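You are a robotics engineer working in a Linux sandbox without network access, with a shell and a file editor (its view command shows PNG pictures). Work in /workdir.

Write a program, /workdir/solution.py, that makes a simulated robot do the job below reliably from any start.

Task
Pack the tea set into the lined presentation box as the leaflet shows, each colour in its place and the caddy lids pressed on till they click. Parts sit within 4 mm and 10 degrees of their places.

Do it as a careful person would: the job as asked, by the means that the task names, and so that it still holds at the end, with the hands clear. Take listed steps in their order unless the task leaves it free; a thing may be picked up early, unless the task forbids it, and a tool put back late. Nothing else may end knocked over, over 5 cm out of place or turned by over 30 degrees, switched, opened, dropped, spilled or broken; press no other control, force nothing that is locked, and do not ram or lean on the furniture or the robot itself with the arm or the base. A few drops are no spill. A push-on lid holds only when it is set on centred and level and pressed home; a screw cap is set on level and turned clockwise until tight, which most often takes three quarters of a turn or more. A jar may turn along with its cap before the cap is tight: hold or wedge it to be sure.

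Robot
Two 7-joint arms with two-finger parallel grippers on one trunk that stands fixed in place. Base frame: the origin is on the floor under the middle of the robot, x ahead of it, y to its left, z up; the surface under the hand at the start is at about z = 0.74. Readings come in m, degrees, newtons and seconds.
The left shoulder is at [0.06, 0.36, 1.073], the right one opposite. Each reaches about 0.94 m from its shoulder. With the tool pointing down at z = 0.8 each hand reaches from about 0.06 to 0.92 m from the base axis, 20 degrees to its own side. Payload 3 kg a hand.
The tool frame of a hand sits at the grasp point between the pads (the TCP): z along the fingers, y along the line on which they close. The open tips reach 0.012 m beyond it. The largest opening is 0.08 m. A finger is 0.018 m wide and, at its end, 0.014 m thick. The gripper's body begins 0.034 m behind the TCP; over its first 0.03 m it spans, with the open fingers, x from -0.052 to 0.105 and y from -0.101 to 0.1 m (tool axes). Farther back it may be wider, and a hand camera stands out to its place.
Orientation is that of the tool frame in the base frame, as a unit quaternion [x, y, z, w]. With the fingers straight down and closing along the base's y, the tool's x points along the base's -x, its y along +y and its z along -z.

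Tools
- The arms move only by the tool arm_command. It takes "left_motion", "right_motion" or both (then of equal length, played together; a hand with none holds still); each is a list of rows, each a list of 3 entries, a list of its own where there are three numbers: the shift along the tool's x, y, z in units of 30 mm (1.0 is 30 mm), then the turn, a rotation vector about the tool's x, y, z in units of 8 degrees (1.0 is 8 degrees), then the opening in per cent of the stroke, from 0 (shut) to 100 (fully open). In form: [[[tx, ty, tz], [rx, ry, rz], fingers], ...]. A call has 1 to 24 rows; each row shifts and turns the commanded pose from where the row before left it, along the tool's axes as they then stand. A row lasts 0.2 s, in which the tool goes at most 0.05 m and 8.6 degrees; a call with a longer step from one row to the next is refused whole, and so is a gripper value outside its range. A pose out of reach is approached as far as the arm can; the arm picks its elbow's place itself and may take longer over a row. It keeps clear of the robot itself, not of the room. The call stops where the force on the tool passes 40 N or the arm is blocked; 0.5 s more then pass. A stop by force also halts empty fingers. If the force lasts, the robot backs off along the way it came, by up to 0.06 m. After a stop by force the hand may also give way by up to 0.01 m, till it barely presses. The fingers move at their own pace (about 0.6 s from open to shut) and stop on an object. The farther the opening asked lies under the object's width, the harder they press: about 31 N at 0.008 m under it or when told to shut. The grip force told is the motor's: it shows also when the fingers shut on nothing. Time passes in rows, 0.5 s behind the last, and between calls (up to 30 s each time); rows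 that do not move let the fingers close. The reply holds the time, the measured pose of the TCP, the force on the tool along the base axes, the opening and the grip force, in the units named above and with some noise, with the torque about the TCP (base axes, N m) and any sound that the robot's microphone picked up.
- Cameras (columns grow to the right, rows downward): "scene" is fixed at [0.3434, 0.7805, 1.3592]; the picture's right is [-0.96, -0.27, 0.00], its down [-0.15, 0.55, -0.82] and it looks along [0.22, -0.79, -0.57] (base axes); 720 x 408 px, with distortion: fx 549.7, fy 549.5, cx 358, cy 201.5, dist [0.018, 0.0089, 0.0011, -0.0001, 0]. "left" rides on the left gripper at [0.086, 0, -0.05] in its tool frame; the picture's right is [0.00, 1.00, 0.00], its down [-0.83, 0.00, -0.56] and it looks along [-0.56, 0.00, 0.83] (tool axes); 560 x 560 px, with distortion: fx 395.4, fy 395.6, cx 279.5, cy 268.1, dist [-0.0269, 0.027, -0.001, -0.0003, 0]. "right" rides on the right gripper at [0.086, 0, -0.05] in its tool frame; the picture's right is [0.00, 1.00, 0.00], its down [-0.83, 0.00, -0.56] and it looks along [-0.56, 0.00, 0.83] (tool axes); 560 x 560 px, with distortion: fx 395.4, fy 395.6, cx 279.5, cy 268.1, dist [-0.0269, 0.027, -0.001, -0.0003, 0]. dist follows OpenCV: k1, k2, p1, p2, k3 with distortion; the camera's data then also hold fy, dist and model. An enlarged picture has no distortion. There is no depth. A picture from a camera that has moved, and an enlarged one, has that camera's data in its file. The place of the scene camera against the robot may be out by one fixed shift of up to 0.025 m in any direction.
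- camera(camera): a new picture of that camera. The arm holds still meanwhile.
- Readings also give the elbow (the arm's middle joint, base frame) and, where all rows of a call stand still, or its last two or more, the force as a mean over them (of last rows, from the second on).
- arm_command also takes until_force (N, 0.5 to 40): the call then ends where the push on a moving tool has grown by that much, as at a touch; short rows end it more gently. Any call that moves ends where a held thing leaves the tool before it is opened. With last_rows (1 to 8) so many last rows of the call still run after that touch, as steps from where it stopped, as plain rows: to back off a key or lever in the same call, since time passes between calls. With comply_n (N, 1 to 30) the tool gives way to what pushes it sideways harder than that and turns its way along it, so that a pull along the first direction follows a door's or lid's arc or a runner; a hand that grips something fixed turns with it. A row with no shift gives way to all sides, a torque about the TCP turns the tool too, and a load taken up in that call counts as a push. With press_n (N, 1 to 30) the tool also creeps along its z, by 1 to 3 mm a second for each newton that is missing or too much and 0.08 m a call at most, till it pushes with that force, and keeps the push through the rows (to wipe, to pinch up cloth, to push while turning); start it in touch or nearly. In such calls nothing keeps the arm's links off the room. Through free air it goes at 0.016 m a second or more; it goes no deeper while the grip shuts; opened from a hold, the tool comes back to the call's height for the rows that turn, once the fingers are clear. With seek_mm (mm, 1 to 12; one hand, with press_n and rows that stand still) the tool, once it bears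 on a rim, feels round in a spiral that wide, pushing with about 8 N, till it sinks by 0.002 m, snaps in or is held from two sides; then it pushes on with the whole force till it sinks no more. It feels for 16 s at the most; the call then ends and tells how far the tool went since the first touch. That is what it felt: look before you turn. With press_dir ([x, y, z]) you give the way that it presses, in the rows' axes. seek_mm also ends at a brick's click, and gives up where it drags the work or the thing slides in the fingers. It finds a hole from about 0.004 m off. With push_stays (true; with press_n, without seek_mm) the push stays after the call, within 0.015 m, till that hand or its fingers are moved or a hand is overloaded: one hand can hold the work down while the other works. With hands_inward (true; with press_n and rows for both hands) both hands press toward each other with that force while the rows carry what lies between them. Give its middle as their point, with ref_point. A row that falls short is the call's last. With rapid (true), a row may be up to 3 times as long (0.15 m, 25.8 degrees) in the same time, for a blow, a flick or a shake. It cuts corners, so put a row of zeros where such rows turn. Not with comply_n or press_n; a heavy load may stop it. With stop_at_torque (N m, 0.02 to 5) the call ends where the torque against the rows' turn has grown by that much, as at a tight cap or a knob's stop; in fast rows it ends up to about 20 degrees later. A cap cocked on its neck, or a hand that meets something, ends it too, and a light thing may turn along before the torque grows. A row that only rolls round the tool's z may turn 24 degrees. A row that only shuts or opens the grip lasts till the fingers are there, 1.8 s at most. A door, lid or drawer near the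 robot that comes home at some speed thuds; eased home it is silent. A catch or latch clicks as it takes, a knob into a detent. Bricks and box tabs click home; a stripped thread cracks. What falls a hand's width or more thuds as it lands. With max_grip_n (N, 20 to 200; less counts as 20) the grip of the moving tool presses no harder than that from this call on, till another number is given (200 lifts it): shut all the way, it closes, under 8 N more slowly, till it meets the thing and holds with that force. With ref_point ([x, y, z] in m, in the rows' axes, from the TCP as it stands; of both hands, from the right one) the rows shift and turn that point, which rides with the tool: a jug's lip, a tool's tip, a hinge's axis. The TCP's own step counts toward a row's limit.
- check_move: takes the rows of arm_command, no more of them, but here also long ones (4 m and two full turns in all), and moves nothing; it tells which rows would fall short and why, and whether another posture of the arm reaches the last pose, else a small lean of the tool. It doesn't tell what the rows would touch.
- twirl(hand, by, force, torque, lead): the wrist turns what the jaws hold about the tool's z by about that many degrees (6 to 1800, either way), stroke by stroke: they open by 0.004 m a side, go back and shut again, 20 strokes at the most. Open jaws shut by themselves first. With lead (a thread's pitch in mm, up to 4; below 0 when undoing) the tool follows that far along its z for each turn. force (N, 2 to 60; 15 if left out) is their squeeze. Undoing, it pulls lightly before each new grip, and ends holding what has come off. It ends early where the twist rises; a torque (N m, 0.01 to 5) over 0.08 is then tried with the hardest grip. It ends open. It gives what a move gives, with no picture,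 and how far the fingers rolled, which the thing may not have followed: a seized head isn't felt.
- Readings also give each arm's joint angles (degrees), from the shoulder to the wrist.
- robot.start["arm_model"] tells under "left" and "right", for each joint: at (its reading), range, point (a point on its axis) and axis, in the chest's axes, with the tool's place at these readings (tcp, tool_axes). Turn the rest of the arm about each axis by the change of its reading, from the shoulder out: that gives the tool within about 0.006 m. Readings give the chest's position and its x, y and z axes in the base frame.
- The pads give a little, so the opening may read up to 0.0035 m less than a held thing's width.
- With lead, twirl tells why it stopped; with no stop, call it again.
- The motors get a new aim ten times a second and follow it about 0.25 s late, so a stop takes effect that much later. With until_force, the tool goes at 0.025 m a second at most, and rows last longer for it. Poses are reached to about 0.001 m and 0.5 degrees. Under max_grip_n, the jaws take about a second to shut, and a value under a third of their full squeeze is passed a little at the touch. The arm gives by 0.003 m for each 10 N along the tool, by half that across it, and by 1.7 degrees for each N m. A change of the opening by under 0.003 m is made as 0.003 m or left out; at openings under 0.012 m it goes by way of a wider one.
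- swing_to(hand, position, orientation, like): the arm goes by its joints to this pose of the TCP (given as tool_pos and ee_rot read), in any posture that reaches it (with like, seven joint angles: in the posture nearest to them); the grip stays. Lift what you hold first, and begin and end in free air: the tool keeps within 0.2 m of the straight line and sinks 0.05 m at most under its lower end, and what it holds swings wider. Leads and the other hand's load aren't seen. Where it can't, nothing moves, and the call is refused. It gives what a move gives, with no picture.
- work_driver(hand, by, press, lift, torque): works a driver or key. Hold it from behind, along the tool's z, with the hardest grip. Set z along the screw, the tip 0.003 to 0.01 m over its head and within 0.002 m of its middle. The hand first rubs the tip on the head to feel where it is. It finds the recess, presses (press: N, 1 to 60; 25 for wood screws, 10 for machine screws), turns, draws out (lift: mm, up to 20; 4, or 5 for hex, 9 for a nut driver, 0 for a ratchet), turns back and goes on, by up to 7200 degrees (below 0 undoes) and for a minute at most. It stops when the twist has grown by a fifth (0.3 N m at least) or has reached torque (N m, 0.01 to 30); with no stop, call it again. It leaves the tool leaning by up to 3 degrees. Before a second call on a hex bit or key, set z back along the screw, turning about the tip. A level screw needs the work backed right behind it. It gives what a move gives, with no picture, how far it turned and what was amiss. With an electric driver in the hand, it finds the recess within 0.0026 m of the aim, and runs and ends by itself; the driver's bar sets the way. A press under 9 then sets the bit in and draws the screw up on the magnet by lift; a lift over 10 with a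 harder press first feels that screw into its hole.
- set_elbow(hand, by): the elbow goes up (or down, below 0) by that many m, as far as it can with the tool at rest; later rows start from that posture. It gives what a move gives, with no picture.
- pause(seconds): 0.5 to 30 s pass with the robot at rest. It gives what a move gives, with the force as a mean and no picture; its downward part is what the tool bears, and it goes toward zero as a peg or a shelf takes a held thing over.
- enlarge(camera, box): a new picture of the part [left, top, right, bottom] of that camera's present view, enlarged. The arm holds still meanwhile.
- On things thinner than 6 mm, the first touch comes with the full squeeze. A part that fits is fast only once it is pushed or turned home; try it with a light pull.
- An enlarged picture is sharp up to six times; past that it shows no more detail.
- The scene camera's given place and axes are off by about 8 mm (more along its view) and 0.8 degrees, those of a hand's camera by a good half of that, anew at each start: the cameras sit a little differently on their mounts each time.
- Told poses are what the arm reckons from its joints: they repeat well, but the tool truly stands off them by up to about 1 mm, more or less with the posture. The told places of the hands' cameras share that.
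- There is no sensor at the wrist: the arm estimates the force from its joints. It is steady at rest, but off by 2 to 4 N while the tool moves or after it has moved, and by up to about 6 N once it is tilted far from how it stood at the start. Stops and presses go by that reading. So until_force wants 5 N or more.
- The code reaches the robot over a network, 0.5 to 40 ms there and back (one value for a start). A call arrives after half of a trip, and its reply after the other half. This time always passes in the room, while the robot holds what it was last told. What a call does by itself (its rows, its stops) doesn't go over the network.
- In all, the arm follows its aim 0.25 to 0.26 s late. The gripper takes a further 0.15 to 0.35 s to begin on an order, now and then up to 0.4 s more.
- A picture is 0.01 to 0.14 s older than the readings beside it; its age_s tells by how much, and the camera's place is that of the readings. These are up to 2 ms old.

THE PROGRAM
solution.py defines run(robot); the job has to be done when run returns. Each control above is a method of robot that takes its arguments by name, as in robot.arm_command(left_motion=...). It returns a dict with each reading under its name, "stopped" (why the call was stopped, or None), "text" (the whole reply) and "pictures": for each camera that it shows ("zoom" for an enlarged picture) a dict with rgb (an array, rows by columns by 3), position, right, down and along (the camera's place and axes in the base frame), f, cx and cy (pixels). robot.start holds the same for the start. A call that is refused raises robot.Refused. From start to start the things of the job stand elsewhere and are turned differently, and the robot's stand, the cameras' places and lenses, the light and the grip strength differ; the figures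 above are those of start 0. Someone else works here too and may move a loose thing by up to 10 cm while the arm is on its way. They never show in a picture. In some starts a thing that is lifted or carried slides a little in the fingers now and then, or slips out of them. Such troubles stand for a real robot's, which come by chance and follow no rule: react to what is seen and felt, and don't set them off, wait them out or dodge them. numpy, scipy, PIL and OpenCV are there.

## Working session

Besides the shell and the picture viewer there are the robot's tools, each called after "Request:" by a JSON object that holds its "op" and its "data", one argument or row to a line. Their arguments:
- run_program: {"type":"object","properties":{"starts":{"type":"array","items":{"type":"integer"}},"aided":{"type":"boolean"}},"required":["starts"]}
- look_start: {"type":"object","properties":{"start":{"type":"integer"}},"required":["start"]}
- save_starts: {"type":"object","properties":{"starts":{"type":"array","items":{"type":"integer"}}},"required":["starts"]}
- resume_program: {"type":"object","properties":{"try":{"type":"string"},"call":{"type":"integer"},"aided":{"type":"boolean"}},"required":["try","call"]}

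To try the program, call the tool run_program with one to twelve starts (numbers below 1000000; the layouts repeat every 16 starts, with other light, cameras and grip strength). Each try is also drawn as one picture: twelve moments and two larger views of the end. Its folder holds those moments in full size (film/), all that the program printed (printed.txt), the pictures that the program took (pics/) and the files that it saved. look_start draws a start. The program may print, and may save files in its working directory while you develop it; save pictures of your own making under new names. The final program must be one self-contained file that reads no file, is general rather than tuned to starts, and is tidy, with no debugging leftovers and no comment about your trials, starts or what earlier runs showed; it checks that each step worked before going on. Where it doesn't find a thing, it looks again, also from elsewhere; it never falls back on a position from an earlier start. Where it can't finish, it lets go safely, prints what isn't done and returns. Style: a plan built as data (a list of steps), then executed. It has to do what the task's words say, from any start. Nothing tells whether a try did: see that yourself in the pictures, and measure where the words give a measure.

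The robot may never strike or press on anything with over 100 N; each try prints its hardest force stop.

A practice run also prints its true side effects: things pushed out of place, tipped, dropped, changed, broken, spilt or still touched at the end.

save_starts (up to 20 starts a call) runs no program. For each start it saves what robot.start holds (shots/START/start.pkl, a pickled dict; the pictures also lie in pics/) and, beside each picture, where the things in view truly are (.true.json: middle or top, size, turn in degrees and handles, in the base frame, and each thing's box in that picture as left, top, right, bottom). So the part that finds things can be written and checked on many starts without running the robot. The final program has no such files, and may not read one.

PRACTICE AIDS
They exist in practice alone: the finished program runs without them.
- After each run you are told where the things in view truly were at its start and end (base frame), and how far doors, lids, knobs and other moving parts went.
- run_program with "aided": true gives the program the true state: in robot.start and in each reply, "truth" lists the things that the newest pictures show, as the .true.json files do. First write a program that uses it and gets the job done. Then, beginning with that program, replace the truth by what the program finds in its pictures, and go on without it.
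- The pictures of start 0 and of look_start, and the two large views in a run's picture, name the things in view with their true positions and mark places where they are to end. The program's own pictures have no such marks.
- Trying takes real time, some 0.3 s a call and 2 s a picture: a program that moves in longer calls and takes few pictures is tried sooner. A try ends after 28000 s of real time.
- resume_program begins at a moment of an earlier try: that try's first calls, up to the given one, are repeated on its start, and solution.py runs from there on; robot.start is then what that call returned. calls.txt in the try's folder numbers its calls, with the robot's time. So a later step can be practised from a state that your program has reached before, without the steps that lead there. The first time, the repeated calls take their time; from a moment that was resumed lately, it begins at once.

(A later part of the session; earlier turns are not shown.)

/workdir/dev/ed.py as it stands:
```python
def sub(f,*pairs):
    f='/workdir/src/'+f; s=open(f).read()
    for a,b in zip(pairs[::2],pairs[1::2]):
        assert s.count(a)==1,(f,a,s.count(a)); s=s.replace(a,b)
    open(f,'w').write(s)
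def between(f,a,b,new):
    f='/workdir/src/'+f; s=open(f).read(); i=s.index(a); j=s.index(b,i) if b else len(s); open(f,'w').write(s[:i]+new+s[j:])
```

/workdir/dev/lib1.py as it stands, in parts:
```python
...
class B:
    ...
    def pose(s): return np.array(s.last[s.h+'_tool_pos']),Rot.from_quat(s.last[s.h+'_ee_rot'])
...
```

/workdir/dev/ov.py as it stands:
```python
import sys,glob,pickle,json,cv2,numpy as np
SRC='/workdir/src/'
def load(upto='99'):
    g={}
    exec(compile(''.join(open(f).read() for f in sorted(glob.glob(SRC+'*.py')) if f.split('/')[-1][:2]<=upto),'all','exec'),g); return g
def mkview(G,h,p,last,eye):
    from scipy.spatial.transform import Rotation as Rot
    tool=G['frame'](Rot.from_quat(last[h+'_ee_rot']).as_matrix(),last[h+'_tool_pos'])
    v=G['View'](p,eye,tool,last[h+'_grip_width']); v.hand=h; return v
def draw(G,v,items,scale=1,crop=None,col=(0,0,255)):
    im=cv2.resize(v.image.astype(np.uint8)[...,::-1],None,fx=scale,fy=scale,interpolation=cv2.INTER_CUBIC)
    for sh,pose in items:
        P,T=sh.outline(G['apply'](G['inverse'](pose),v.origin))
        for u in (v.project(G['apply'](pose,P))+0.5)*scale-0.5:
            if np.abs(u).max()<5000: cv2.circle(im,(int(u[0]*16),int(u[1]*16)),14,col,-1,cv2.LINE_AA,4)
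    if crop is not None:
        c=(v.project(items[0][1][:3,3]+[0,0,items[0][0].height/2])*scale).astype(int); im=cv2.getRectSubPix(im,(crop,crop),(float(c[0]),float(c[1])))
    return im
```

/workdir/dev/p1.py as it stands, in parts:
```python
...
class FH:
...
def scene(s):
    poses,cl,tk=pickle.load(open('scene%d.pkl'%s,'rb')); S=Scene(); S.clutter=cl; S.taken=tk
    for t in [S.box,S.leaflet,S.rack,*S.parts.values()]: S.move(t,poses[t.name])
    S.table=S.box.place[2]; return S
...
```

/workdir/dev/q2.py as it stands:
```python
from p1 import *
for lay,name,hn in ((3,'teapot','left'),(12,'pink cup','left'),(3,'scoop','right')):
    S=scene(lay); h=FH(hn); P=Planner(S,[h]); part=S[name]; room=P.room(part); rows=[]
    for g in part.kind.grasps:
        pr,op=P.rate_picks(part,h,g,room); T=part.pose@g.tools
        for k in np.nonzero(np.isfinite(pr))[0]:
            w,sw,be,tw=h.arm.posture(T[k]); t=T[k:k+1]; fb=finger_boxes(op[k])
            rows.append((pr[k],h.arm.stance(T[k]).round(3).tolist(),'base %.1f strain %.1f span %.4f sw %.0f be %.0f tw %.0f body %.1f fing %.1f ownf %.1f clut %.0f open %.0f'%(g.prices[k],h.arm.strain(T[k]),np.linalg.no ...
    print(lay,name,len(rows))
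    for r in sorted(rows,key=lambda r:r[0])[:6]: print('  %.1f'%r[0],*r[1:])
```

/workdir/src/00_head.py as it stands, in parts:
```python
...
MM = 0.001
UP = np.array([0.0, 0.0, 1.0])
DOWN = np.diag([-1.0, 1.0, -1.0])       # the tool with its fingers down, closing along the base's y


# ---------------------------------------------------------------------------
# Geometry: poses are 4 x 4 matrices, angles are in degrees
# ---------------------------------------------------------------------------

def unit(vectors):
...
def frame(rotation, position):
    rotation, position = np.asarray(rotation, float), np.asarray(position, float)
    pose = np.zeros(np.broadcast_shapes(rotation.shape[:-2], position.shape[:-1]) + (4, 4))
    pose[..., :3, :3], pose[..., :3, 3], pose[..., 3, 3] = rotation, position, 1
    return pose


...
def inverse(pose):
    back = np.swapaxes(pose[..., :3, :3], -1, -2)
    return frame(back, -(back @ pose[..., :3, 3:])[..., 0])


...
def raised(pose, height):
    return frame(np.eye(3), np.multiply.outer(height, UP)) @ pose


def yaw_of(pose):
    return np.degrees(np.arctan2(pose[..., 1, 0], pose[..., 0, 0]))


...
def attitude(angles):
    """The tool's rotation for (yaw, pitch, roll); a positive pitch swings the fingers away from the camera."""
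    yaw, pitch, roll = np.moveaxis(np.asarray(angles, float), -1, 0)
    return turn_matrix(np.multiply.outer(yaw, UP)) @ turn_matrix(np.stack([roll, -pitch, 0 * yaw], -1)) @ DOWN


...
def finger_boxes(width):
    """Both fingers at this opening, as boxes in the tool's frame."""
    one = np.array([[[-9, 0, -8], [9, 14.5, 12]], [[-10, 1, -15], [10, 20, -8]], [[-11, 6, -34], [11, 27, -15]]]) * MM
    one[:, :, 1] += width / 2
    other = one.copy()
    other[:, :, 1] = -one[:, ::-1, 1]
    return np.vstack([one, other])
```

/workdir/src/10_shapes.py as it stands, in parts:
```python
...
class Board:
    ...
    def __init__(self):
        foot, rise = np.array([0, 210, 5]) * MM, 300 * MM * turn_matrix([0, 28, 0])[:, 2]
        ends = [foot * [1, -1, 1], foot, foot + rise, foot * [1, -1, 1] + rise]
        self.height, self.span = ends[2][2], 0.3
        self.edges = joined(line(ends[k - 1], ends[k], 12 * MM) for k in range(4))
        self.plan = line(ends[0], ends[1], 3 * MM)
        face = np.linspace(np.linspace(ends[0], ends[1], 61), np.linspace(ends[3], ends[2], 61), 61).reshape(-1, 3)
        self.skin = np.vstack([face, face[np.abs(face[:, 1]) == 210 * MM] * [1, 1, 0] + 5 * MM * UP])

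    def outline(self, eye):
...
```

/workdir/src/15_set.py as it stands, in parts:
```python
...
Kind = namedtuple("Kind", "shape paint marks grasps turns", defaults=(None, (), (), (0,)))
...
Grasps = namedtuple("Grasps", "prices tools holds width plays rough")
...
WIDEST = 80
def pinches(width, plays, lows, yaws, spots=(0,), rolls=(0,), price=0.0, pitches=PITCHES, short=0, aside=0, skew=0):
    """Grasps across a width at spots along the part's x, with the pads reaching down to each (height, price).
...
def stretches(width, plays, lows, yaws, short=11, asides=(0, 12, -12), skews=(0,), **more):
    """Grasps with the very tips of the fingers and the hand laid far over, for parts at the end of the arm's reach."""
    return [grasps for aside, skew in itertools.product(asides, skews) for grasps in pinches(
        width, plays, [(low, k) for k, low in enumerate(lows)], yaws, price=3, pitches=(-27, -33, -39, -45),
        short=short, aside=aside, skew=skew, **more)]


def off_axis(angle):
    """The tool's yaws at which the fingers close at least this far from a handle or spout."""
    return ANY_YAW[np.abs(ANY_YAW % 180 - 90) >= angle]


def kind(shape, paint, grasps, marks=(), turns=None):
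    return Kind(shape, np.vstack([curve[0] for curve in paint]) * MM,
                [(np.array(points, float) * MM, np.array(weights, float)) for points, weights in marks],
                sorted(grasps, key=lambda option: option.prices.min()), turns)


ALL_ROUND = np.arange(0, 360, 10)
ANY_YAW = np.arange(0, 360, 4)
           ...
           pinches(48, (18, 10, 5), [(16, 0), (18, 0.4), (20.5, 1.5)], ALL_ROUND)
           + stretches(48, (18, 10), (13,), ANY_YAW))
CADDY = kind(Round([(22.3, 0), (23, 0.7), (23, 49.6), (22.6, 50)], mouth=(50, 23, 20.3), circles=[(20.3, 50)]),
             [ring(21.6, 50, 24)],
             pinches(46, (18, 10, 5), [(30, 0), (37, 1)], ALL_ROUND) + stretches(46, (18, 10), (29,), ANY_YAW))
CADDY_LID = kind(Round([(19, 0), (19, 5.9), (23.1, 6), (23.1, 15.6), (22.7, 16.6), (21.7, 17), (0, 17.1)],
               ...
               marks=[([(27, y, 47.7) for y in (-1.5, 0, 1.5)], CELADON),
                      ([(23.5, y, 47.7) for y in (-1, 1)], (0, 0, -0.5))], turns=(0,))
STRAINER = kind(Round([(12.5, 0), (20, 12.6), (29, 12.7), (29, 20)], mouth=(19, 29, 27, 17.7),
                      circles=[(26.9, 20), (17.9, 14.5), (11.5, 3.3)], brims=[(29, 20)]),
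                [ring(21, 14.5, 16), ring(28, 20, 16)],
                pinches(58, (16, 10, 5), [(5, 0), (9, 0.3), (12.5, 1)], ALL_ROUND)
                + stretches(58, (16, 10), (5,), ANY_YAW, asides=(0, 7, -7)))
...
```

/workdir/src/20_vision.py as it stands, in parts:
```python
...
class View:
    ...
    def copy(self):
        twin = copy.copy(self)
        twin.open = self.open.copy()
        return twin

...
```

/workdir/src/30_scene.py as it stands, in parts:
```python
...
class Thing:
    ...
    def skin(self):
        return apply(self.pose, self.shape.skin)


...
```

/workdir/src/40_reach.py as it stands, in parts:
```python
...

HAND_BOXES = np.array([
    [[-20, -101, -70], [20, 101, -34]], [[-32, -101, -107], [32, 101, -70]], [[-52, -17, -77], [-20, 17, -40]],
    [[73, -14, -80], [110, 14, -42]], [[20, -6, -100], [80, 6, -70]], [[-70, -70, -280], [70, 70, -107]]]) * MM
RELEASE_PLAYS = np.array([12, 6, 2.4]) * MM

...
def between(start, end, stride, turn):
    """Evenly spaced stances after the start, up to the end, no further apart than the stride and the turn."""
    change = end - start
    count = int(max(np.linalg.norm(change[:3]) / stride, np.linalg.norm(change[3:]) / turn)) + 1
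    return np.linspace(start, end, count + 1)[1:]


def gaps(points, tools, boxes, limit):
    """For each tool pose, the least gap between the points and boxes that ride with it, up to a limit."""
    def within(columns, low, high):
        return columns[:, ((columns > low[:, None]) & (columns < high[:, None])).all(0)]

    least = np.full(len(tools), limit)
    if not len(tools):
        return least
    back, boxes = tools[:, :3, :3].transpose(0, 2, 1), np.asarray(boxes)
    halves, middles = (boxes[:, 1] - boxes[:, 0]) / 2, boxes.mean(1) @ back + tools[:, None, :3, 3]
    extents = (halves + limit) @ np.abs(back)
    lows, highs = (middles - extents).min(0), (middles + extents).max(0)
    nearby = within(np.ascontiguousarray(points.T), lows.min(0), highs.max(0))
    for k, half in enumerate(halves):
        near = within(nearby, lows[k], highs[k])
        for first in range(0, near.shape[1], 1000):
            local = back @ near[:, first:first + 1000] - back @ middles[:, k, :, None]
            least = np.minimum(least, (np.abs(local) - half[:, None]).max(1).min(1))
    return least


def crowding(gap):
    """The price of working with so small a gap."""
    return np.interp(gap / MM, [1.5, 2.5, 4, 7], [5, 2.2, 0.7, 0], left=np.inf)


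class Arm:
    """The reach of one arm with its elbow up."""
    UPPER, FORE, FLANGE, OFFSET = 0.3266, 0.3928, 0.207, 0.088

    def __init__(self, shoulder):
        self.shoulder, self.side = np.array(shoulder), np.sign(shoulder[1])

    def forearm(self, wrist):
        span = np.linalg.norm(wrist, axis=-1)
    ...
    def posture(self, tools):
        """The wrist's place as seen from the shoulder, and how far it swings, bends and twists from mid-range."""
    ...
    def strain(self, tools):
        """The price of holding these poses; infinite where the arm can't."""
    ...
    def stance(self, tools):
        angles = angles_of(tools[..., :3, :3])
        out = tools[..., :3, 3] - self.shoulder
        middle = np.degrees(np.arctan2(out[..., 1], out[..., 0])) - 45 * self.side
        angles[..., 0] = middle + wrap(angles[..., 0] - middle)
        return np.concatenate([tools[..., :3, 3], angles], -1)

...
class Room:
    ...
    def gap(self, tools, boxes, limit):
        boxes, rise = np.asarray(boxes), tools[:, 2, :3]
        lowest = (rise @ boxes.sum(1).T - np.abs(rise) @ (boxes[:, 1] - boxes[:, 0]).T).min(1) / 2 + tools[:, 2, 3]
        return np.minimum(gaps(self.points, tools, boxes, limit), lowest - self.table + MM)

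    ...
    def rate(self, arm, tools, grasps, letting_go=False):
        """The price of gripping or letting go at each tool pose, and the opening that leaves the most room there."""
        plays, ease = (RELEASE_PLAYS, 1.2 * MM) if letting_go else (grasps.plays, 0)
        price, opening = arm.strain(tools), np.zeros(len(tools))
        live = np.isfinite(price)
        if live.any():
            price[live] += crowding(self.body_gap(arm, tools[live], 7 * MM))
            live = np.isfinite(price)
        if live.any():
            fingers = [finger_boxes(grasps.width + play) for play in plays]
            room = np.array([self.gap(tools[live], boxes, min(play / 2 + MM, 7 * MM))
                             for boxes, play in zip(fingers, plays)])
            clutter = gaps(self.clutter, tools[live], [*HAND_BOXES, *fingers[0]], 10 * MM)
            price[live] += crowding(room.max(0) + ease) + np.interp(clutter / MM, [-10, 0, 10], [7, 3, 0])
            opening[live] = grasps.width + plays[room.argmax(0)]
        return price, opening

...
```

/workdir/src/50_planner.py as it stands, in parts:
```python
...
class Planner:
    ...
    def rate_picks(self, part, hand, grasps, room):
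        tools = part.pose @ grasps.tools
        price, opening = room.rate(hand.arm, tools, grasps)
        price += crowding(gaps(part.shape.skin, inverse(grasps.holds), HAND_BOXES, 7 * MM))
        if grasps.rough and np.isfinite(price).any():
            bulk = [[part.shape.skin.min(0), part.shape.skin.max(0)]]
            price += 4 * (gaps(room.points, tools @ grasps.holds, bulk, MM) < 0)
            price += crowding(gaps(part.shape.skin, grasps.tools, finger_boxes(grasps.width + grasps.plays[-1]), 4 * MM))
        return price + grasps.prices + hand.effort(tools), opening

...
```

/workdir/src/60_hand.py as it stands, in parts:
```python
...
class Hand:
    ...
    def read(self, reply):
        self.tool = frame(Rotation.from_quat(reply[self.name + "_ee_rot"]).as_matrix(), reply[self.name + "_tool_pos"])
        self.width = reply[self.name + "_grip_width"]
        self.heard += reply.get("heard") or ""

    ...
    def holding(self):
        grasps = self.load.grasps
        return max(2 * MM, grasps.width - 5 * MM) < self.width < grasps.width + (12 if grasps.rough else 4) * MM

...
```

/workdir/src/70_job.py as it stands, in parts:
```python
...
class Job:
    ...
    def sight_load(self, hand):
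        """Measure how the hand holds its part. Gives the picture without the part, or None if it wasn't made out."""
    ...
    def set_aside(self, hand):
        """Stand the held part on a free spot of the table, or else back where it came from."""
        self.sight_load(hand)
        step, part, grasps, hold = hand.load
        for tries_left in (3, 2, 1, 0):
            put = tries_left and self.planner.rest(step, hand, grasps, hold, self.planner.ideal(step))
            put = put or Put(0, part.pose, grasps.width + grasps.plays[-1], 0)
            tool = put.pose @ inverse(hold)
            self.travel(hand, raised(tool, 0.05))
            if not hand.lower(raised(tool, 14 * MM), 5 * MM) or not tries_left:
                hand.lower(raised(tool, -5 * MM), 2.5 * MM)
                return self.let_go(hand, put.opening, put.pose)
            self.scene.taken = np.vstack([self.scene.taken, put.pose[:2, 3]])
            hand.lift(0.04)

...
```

View /workdir/dev/a.png

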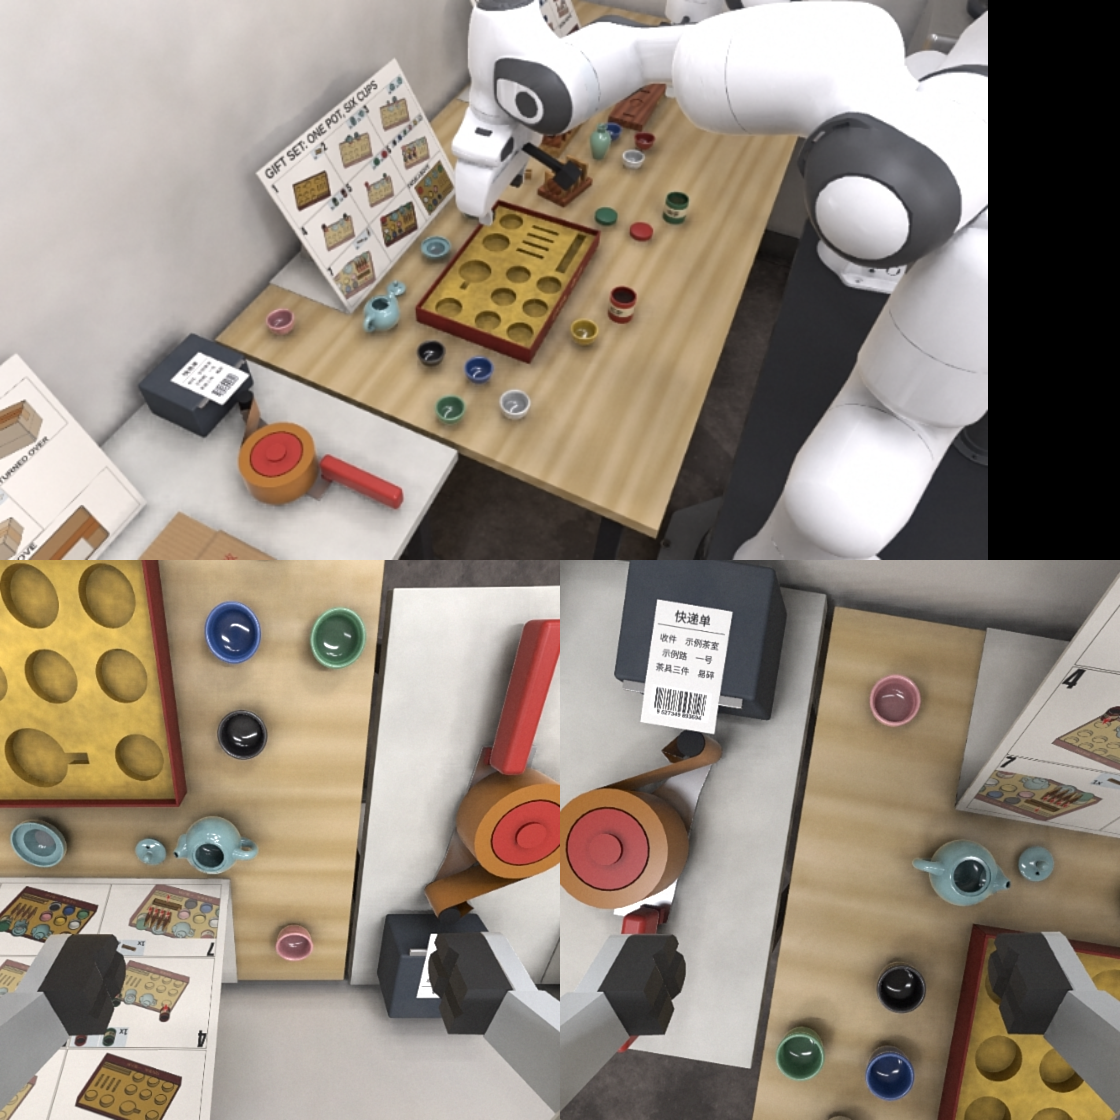

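```bash
cd /workdir/dev && cat > e3.py <<'EOF'
from ed import *
sub('10_shapes.py','''        self.skin = np.vstack([face, face[np.abs(face[:, 1]) == 210 * MM] * [1, 1, 0] + 5 * MM * UP])
''','''        sides = [face[np.abs(face[:, 1]) == 210 * MM] * [1, 1, share] for share in np.linspace(0.03, 0.95, 14)]
        self.skin = np.vstack([face, *sides])
''')
EOF
python3 e3.py; export OMP_NUM_THREADS=1 OPENBLAS_NUM_THREADS=1; cat > q3.py <<'EOF'
from p1 import *
S=scene(12); h=FH('left'); P=Planner(S,[h]); part=S['pink cup']
room=P.room(part,without=[S[n] for n in ('teapot','pot lid','strainer','pitcher')])
HB=HAND_BOXES.copy(); HB[0,0,2]=-.104; HB[1,0,1]=-.07; HB[1,1,1]=.07
def test(name,cands):
    rows=[]
    for (T,O,tag,inner) in cands:
        T=frame(np.eye(3),part.place)@T; st=h.arm.strain(T); ok=np.isfinite(st)
        if not ok.any(): continue
        T=T[ok]; st=st[ok]; fb=finger_boxes(O)
        b=room.gap(T,HAND_BOXES,.01); b2=room.gap(T,HB,.01); f=room.gap(T,fb,.01); c=gaps(room.clutter,T,[*HB,*fb],.02)
        sk=part.skin(); own=np.min([gaps(sk,raised(T,d),fb if inner is None else (fb[3:] if inner>0 else fb[:3]),.01) for d in (0,.005,.01,.015)],0)
        for k in range(len(T)):
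            w,sw,be,tw=h.arm.posture(T[k])
            rows.append((min(b2[k],f[k],own[k],c[k]+.004,(.7194-np.linalg.norm(w))*1),h.arm.stance(T[k])[3:].round().tolist(),tag,'O%.0f strain %.1f span %.4f sw %.0f be %.0f tw %.0f body %.1f/%.1f fing %.1f own %.1f clut %.0f'%(O*1e3,st[k],np.linalg.norm(w),sw,be,tw,b[k]*1e3,b2[k]*1e3,f[k]*1e3,own[k]*1e3,c[k]*1e3)))
    print(name,len(rows))
    for r in sorted(rows,key=lambda r:-r[0])[:8]: print('  %.1f'%(r[0]*1e3),*r[1:])
Y=np.arange(-230,-80,4.)
def dia():
    for pitch,roll,aside,low in itertools.product((-21,-27,-33,-39,-45),(-18,-12,-6,0,6,12,18),(0,6,-6,12,-12),(13,18)):
        g=pinches(48,(10,),[(low,0)],Y,rolls=(roll,),pitches=(pitch,),short=11,aside=aside)[0]
        yield g.tools,g.width+g.plays[0],'aside %d low %d'%(aside,low),None
def rim():
    for pitch,roll,s,O in itertools.product((0,-14,-21,-27,-33,-39,-45),(0,6,12,18,24),(1,-1),(28,40,56,80)):
        R=attitude(np.c_[Y,0*Y+pitch,0*Y+roll*s]); 
        if (R[0,2,1]*s)<-1e-9: R=attitude(np.c_[Y,0*Y+pitch,0*Y-roll*s])
        p=np.array([0,0,23.])-R@np.array([0,s*(O/2+7.25+2),7])
        yield frame(R,p*MM),O*MM,'side %d'%s,s
test('dia',dia()); test('rim',rim())
EOF
python3 q3.py
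```

```text
dia 2052
  -3.4 [-206.0, -39.0, -18.0] aside -12 low 18 O80 strain 1.9 span 0.7099 sw 6 be 9 tw -156 body -3.3/-3.3 fing -3.4 own -1.3 clut -7
  -3.8 [-202.0, -39.0, -0.0] aside 12 low 18 O80 strain 6.8 span 0.7102 sw -28 be 16 tw -160 body -1.9/-1.9 fing 7.6 own 3.8 clut -8
  -3.9 [-210.0, -33.0, -18.0] aside -12 low 18 O80 strain 2.6 span 0.7145 sw 3 be 18 tw -160 body -1.4/-1.4 fing -3.9 own -1.2 clut -6
  -4.4 [-202.0, -33.0, -12.0] aside -12 low 13 O80 strain 2.1 span 0.7155 sw 2 be 22 tw -153 body -4.4/-4.4 fing -1.4 own 0.6 clut -8
  -4.5 [-202.0, -33.0, -12.0] aside -12 low 18 O80 strain 1.9 span 0.7142 sw 2 be 21 tw -153 body -4.5/-4.5 fing 3.6 own 0.6 clut -8
  -4.5 [-206.0, -33.0, -18.0] aside -12 low 18 O80 strain 1.6 span 0.7142 sw 9 be 18 tw -154 body -4.5/-4.5 fing -3.9 own -1.2 clut -5
  -4.8 [-202.0, -33.0, -0.0] aside 6 low 18 O70 strain 5.7 span 0.7143 sw -13 be 27 tw -158 body -4.8/-4.8 fing 10.0 own 4.8 clut -7
  -4.8 [-202.0, -33.0, -0.0] aside 12 low 18 O80 strain 5.4 span 0.7127 sw -14 be 26 tw -158 body -4.8/-4.8 fing 7.4 own 3.8 clut -3
rim 1565
  2.5 [-130.0, -21.0, 6.0] side 1 O80 strain 1.7 span 0.7161 sw 9 be 45 tw -77 body 0.0/5.7 fing 5.5 own 10.0 clut -2
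  2.2 [-126.0, -21.0, 6.0] side 1 O80 strain 1.9 span 0.7172 sw 9 be 48 tw -72 body 0.1/5.1 fing 5.5 own 10.0 clut -1
  2.1 [-134.0, -27.0, 6.0] side 1 O80 strain 0.7 span 0.7095 sw 16 be 36 tw -79 body -4.3/2.1 fing 5.0 own 10.0 clut 0
  1.9 [-134.0, -21.0, 6.0] side 1 O80 strain 1.6 span 0.7156 sw 9 be 44 tw -81 body 0.8/6.7 fing 5.5 own 10.0 clut -2
  1.3 [-130.0, -27.0, 6.0] side 1 O80 strain 0.8 span 0.7108 sw 16 be 39 tw -74 body -4.7/1.3 fing 5.0 own 10.0 clut 3
  0.8 [-134.0, -21.0, 18.0] side 1 O28 strain 1.5 span 0.7150 sw 5 be 31 tw -83 body -1.2/4.7 fing 0.8 own 7.5 clut -0
  0.8 [-130.0, -21.0, 18.0] side 1 O28 strain 1.5 span 0.7150 sw 7 be 32 tw -78 body -2.3/3.7 fing 0.8 own 7.5 clut 3
  0.8 [-126.0, -21.0, 18.0] side 1 O28 strain 1.6 span 0.7156 sw 8 be 33 tw -73 body -2.4/4.0 fing 0.8 own 7.5 clut 3
```

```bash
cd /workdir/dev && cat > e3.py <<'EOF'
from ed import *
s=open('/workdir/src/40_reach.py').read()
g=s[s.index('def gaps('):s.index('class Arm:')]
between('40_reach.py','def gaps(','class Arm:','')
between('40_reach.py','HAND_BOXES = ','RELEASE_PLAYS','')
sub('00_head.py','''    return np.vstack([one, other])

''','''    return np.vstack([one, other])


'''+g.rstrip()+'\n\n','''closing along the base's y
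''','''closing along the base's y

# The gripper's body, its camera and the wrist, as boxes (lowest corner, highest corner) in the tool's frame
HAND_BOXES = np.array([
    [[-20, -101, -107], [20, 101, -34]], [[-32, -55, -107], [32, 55, -70]], [[-52, -17, -77], [-20, 17, -40]],
    [[73, -14, -80], [110, 14, -42]], [[20, -6, -100], [80, 6, -70]], [[-70, -70, -280], [70, 70, -107]]]) * MM
''')
between('15_set.py','def kind(','ALL_ROUND = ','''def wall_pinches(radius, height):
    """Grasps of a vessel's wall, with one finger inside it; as they shut, the fingers draw it toward the hand."""
    yaw, side = np.array(list(itertools.product(ANY_YAW, (1, -1)))).T

    def tools(pitch, roll, reach):
        rotation = attitude(np.c_[yaw, np.full(len(yaw), pitch), roll * side])
        inner_pad = rotation[..., 1] * reach * side[:, None] + 7 * rotation[..., 2]
        return frame(rotation, ((height - 4.5) * UP - inner_pad) * MM)

    return [Grasps(np.full(len(yaw), 6 + abs(pitch) / 12 + roll / 8), tools(pitch, roll, opening / 2 + 9),
                   inverse(tools(pitch, 0, radius)), 5 * MM, np.array([opening - 5]) * MM, True)
            for pitch in (0, -14, -21, -24, -27, -33) for roll, opening in ((0, WIDEST), (6, WIDEST), (12, 48))]


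def clear_of(shape, grasps):
    """The grasps, priced by how near the hand comes to the part itself."""
    prices = grasps.prices + crowding(gaps(shape.skin, inverse(grasps.holds), HAND_BOXES, 7 * MM))
    if grasps.rough:
        prices += crowding(gaps(shape.skin, grasps.tools, finger_boxes(grasps.width + grasps.plays[-1]), 4 * MM))
    keep = np.isfinite(prices)
    return grasps._replace(prices=prices[keep], tools=grasps.tools[keep], holds=grasps.holds[keep])


def kind(shape, paint, grasps, marks=(), turns=None, wall=None):
    grasps = [clear_of(shape, option) for option in grasps] + (wall_pinches(wall, shape.height / MM) if wall else [])
    return Kind(shape, np.vstack([curve[0] for curve in paint]) * MM,
                [(np.array(points, float) * MM, np.array(weights, float)) for points, weights in marks],
                sorted((option for option in grasps if len(option.prices)), key=lambda option: option.prices.min()), turns)


''')
sub('15_set.py','stretches(48, (18, 10), (13,), ANY_YAW))','stretches(48, (18, 10), (13,), ANY_YAW), wall=21.5)',
'stretches(46, (18, 10), (29,), ANY_YAW))','stretches(46, (18, 10), (29,), ANY_YAW),\n             wall=21)',
'''(0, 0, -0.5))], turns=(0,))
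STRAINER''','''(0, 0, -0.5))], turns=(0,), wall=23)
STRAINER''')
between('50_planner.py','        price += crowding(gaps(part.shape.skin, inverse','        return price + grasps.prices','''        live = np.isfinite(price)
        if grasps.rough and live.any():
            bulk = [[part.shape.skin.min(0), part.shape.skin.max(0)]]
            swept = np.minimum(gaps(room.points, (tools @ grasps.holds)[live], bulk, MM),
                               gaps(room.points, tools[live], finger_boxes(grasps.width + grasps.plays[-1] / 2), MM))
            price[live] += np.interp(swept / MM, [-6, 0], [8, 0], left=np.inf)
''')
sub('60_hand.py','max(2 * MM, grasps.width - 5 * MM)','max(MM, grasps.width - 5 * MM)')
sub('70_job.py','''        self.sight_load(hand)
        step, part, grasps, hold = hand.load''','''        if not hand.load.grasps.rough:
            self.sight_load(hand)
        step, part, grasps, hold = hand.load''')
EOF
python3 e3.py; export OMP_NUM_THREADS=1 OPENBLAS_NUM_THREADS=1; time python3 -c "from ov import *; load('50')"; python3 q2.py;  python3 p1.py 1 3 12
```

```text
3 teapot 2
  15.4 [0.926, 0.231, 0.767, -170.135, -39.0, 10.0] base 9.8 strain 0.8 span 0.7055 sw 9 be 10 tw -114 body 2.7 fing 4.1 ownf 3.4 clut 6 open 80
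  16.5 [0.926, 0.231, 0.767, -170.135, -45.0, 10.0] base 10.6 strain 2.9 span 0.7040 sw 17 be 2 tw -112 body 5.5 fing 3.8 ownf 3.1 clut 8 open 80
12 pink cup 53
  14.8 [0.906, 0.319, 0.765, -132.0, -21.0, 6.0] base 8.5 strain 1.7 span 0.7159 sw 9 be 45 tw -79 body 6.3 fing 5.8 ownf -3.0 clut -1 open 80
  14.9 [0.906, 0.319, 0.765, -132.0, -24.0, 6.0] base 8.8 strain 1.1 span 0.7127 sw 12 be 41 tw -78 body 3.5 fing 5.5 ownf -3.0 clut 1 open 80
  15.0 [0.904, 0.316, 0.765, -128.0, -21.0, 6.0] base 8.5 strain 1.8 span 0.7168 sw 9 be 47 tw -74 body 5.9 fing 5.8 ownf -2.6 clut -1 open 80
  15.3 [0.904, 0.316, 0.765, -128.0, -24.0, 6.0] base 8.8 strain 1.3 span 0.7139 sw 13 be 43 tw -73 body 2.8 fing 5.5 ownf -2.7 clut 3 open 80
  15.9 [0.902, 0.313, 0.765, -124.0, -24.0, 6.0] base 8.8 strain 1.6 span 0.7156 sw 12 be 46 tw -69 body 2.6 fing 5.5 ownf -2.7 clut 2 open 80
  16.0 [0.909, 0.322, 0.765, -136.0, -24.0, 6.0] base 8.8 strain 1.0 span 0.7120 sw 12 be 39 tw -82 body 3.9 fing 5.5 ownf -3.4 clut -3 open 80
3 scoop 1
  26.7 [0.939, -0.35, 0.763, 202.306, -33.0, 6.0] base 17.8 strain 6.6 span 0.7172 sw -9 be 26 tw -161 body 8.0 fing 3.8 ownf 1.6 clut 9 open 80
layout 3 moves 21 worst 31.8 11s
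  teapot      l RELAY 20.6(put 1.7) pick [-170  -39   10] h27 o17 rough | put [426  66 -54] o12 d0 z235 0.7s
  coaster 2   r seat  5.2(put 1.2) pick [-82   0   0] h50 o16 | put [ 666 -135   93] o6 d0 z150 0.7s
  coaster 3   r seat  5.5(put 1.5) pick [98  0  0] h50 o16 | put [ 668 -160   93] o2 d0 z150 1.0s
  coaster 1   r seat  7.5(put 1.6) pick [8 0 0] h52 o10 | put [ 665 -110    3] o2 d0 z152 0.7s
  scoop       r RELAY 31.8(put 0.6) pick [202 -33   6] h23 o64 rough | put [ 548 -359   10] o12 d0 z157 0.6s
layout 12 moves 20 worst 18.9 8s
  pink cup    l RELAY 18.9(put 0.5) pick [-132  -21    6] h30 o75 rough | put [745 261 -72] o12 d0 z176 0.4s
  coaster 1   r seat  6.9(put 1.6) pick [166   0   0] h52 o10 | put [622 -61 180] o2 d0 z152 0.2s
  coaster 3   r seat  6.0(put 1.8) pick [76  0  0] h50 o16 | put [ 622 -111   90] o2 d0 z150 0.2s
real	0m3.236s
user	0m2.495s
sys	0m0.648s
```

```bash
cd /workdir/dev && export OMP_NUM_THREADS=1 OPENBLAS_NUM_THREADS=1; cat > q3.py <<'EOF'
from p1 import *
S=scene(3)
def test(name,hn,cands):
    h=FH(hn); P=Planner(S,[h]); part=S[name]; room=P.room(part); rows=[]; sk=part.skin()
    for g,tag in cands:
        T=part.pose@g.tools; st=h.arm.strain(T); ok=np.isfinite(st); O=g.width+g.plays[-1]
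        if not ok.any(): continue
        T=T[ok]; st=st[ok]; fb=finger_boxes(O)
        b=room.gap(T,HAND_BOXES,.01); f=room.gap(T,fb,.01); c=gaps(room.clutter,T,[*HAND_BOXES,*fb],.02)
        own=gaps(sk,T,[*fb,*HAND_BOXES],.01)
        for k in range(len(T)):
            w,sw,be,tw=h.arm.posture(T[k])
            rows.append((st[k]+crowding(b[k])+crowding(f[k])+crowding(own[k]),h.arm.stance(T[k]).round(3).tolist(),tag,'O%.0f strain %.1f span %.4f sw %.0f be %.0f tw %.0f body %.1f fing %.1f own %.1f clut %.0f'%(O*1e3,st[k],np.linalg.norm(w),sw,be,tw,b[k]*1e3,f[k]*1e3,own[k]*1e3,c[k]*1e3)))
    print(name,part.place,yaw_of(part.pose),sum(np.isfinite(r[0]) for r in rows))
    for r in sorted(rows,key=lambda r:r[0])[:12]: print('  %.1f'%(r[0]),*r[1:])
def tea():
    for pitch,roll,aside,low in itertools.product((-30,-33,-36,-39,-42,-45),(-15,-10,-5,0,5,10,15),(0,2,-2),(12,17,21)):
        yield pinches(63.2,(18,),[(low,0)],off_axis(22),rolls=(roll,),pitches=(pitch,),short=11,aside=aside)[0],'aside %d low %d'%(aside,low)
def sc():
    for pitch,skew,short,aside,low in itertools.product((-27,-33,-39),(-63,-56,-49,-42,42,49,56,63),(0,5,10),(0,),(4,9,12)):
        yield pinches(16,(64,),[(low,0)],(0,180),spots=range(-52,53,13),rolls=(-12,-9,-6,0,6,9,12),pitches=(pitch,),short=short,aside=aside,skew=skew)[0],'skew %d short %d low %d'%(skew,short,low)
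test('teapot','left',tea()); test('scoop','right',sc()); print(S.leaflet.place)
EOF
python3 q3.py
```

```text
teapot [0.93652631 0.23276899 0.74      ] -106.13515967794098 90
  2.8 [0.926, 0.23, 0.771, -174.135, -36.0, 10.0] aside 2 low 21 O80 strain 0.5 span 0.7064 sw -2 be 15 tw -121 body 6.5 fing 4.4 own 3.2 clut 3
  2.8 [0.926, 0.232, 0.773, -174.135, -39.0, 5.0] aside 0 low 21 O80 strain 0.5 span 0.7054 sw 15 be 12 tw -117 body 4.4 fing 4.4 own 3.6 clut 9
  3.1 [0.926, 0.23, 0.771, -174.135, -39.0, 10.0] aside 2 low 21 O80 strain 0.9 span 0.7040 sw 0 be 10 tw -121 body 8.0 fing 4.0 own 3.2 clut 5
  3.2 [0.926, 0.23, 0.771, -174.135, -33.0, 10.0] aside 2 low 21 O80 strain 0.6 span 0.7096 sw -3 be 20 tw -122 body 4.7 fing 4.6 own 3.2 clut 3
  3.5 [0.926, 0.23, 0.767, -174.135, -39.0, 10.0] aside 2 low 17 O80 strain 0.9 span 0.7051 sw 0 be 10 tw -121 body 6.3 fing 3.8 own 3.2 clut 4
  3.5 [0.926, 0.232, 0.771, -174.135, -36.0, 10.0] aside 0 low 21 O80 strain 0.5 span 0.7059 sw -2 be 15 tw -121 body 6.4 fing 5.9 own 2.4 clut 2
  3.6 [0.926, 0.23, 0.773, -174.135, -39.0, 5.0] aside 2 low 21 O80 strain 0.5 span 0.7059 sw 15 be 13 tw -117 body 4.3 fing 2.7 own 4.8 clut 11
  3.7 [0.926, 0.232, 0.773, -174.135, -42.0, 5.0] aside 0 low 21 O80 strain 1.6 span 0.7039 sw 18 be 8 tw -116 body 5.7 fing 4.4 own 3.6 clut 10
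  3.7 [0.926, 0.232, 0.771, -174.135, -39.0, 10.0] aside 0 low 21 O80 strain 0.9 span 0.7035 sw -0 be 10 tw -121 body 8.2 fing 6.0 own 2.4 clut 3
  3.7 [0.926, 0.23, 0.767, -174.135, -36.0, 10.0] aside 2 low 17 O80 strain 0.5 span 0.7075 sw -2 be 15 tw -121 body 4.9 fing 3.8 own 3.0 clut 4
  3.8 [0.926, 0.231, 0.771, -170.135, -39.0, 10.0] aside 0 low 21 O80 strain 0.8 span 0.7044 sw 9 be 10 tw -114 body 3.9 fing 4.0 own 3.3 clut 6
  3.9 [0.926, 0.232, 0.773, -174.135, -36.0, 5.0] aside 0 low 21 O80 strain 0.5 span 0.7073 sw 10 be 17 tw -118 body 3.0 fing 4.7 own 3.6 clut 9
scoop [ 0.9459339  -0.34737202  0.74      ] 78.30613133027298 71
  2.6 [0.926, -0.401, 0.766, 195.306, -27.0, 6.0] skew -63 short 10 low 12 O80 strain 2.0 span 0.7123 sw -3 be 30 tw -154 body 10.0 fing 6.7 own 4.5 clut -7
  2.8 [0.928, -0.388, 0.766, 195.306, -27.0, 6.0] skew -63 short 10 low 12 O80 strain 2.2 span 0.7143 sw -3 be 31 tw -153 body 10.0 fing 6.7 own 4.8 clut -2
  3.2 [0.931, -0.375, 0.766, 195.306, -27.0, 6.0] skew -63 short 10 low 12 O80 strain 2.5 span 0.7165 sw -2 be 32 tw -152 body 10.0 fing 6.7 own 4.2 clut 5
  3.3 [0.926, -0.401, 0.766, 195.306, -33.0, 9.0] skew -63 short 10 low 12 O80 strain 1.3 span 0.7028 sw -4 be 17 tw -154 body 5.9 fing 3.8 own 3.9 clut -19
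  3.5 [0.935, -0.398, 0.766, 141.306, -33.0, -9.0] skew 63 short 0 low 12 O80 strain 1.9 span 0.7175 sw 15 be 28 tw -91 body 10.0 fing 3.8 own 4.6 clut 10
  3.6 [0.928, -0.388, 0.766, 195.306, -33.0, 9.0] skew -63 short 10 low 12 O80 strain 1.3 span 0.7047 sw -3 be 18 tw -153 body 5.6 fing 3.8 own 3.7 clut -10
  3.6 [0.931, -0.375, 0.766, 195.306, -33.0, 6.0] skew -63 short 10 low 12 O80 strain 2.5 span 0.7082 sw -7 be 20 tw -154 body 8.9 fing 6.8 own 3.6 clut -5
  3.7 [0.926, -0.401, 0.763, 195.306, -27.0, 6.0] skew -63 short 10 low 9 O80 strain 2.1 span 0.7130 sw -3 be 30 tw -154 body 10.0 fing 3.7 own 4.4 clut -9
  3.7 [0.931, -0.375, 0.766, 195.306, -33.0, 9.0] skew -63 short 10 low 12 O80 strain 1.2 span 0.7069 sw -1 be 19 tw -152 body 6.8 fing 3.8 own 3.2 clut -2
  3.7 [0.926, -0.401, 0.765, 195.306, -27.0, 9.0] skew -63 short 10 low 12 O80 strain 1.4 span 0.7107 sw 0 be 28 tw -153 body 10.0 fing 3.6 own 3.5 clut -7
  3.8 [0.928, -0.388, 0.765, 195.306, -27.0, 9.0] skew -63 short 10 low 12 O80 strain 1.7 span 0.7128 sw 1 be 29 tw -152 body 10.0 fing 3.6 own 3.7 clut -1
  3.9 [0.928, -0.388, 0.763, 195.306, -27.0, 6.0] skew -63 short 10 low 9 O80 strain 2.3 span 0.7150 sw -2 be 31 tw -153 body 10.0 fing 3.7 own 4.4 clut -3
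[ 0.89233861 -0.05075546  0.74      ]
```

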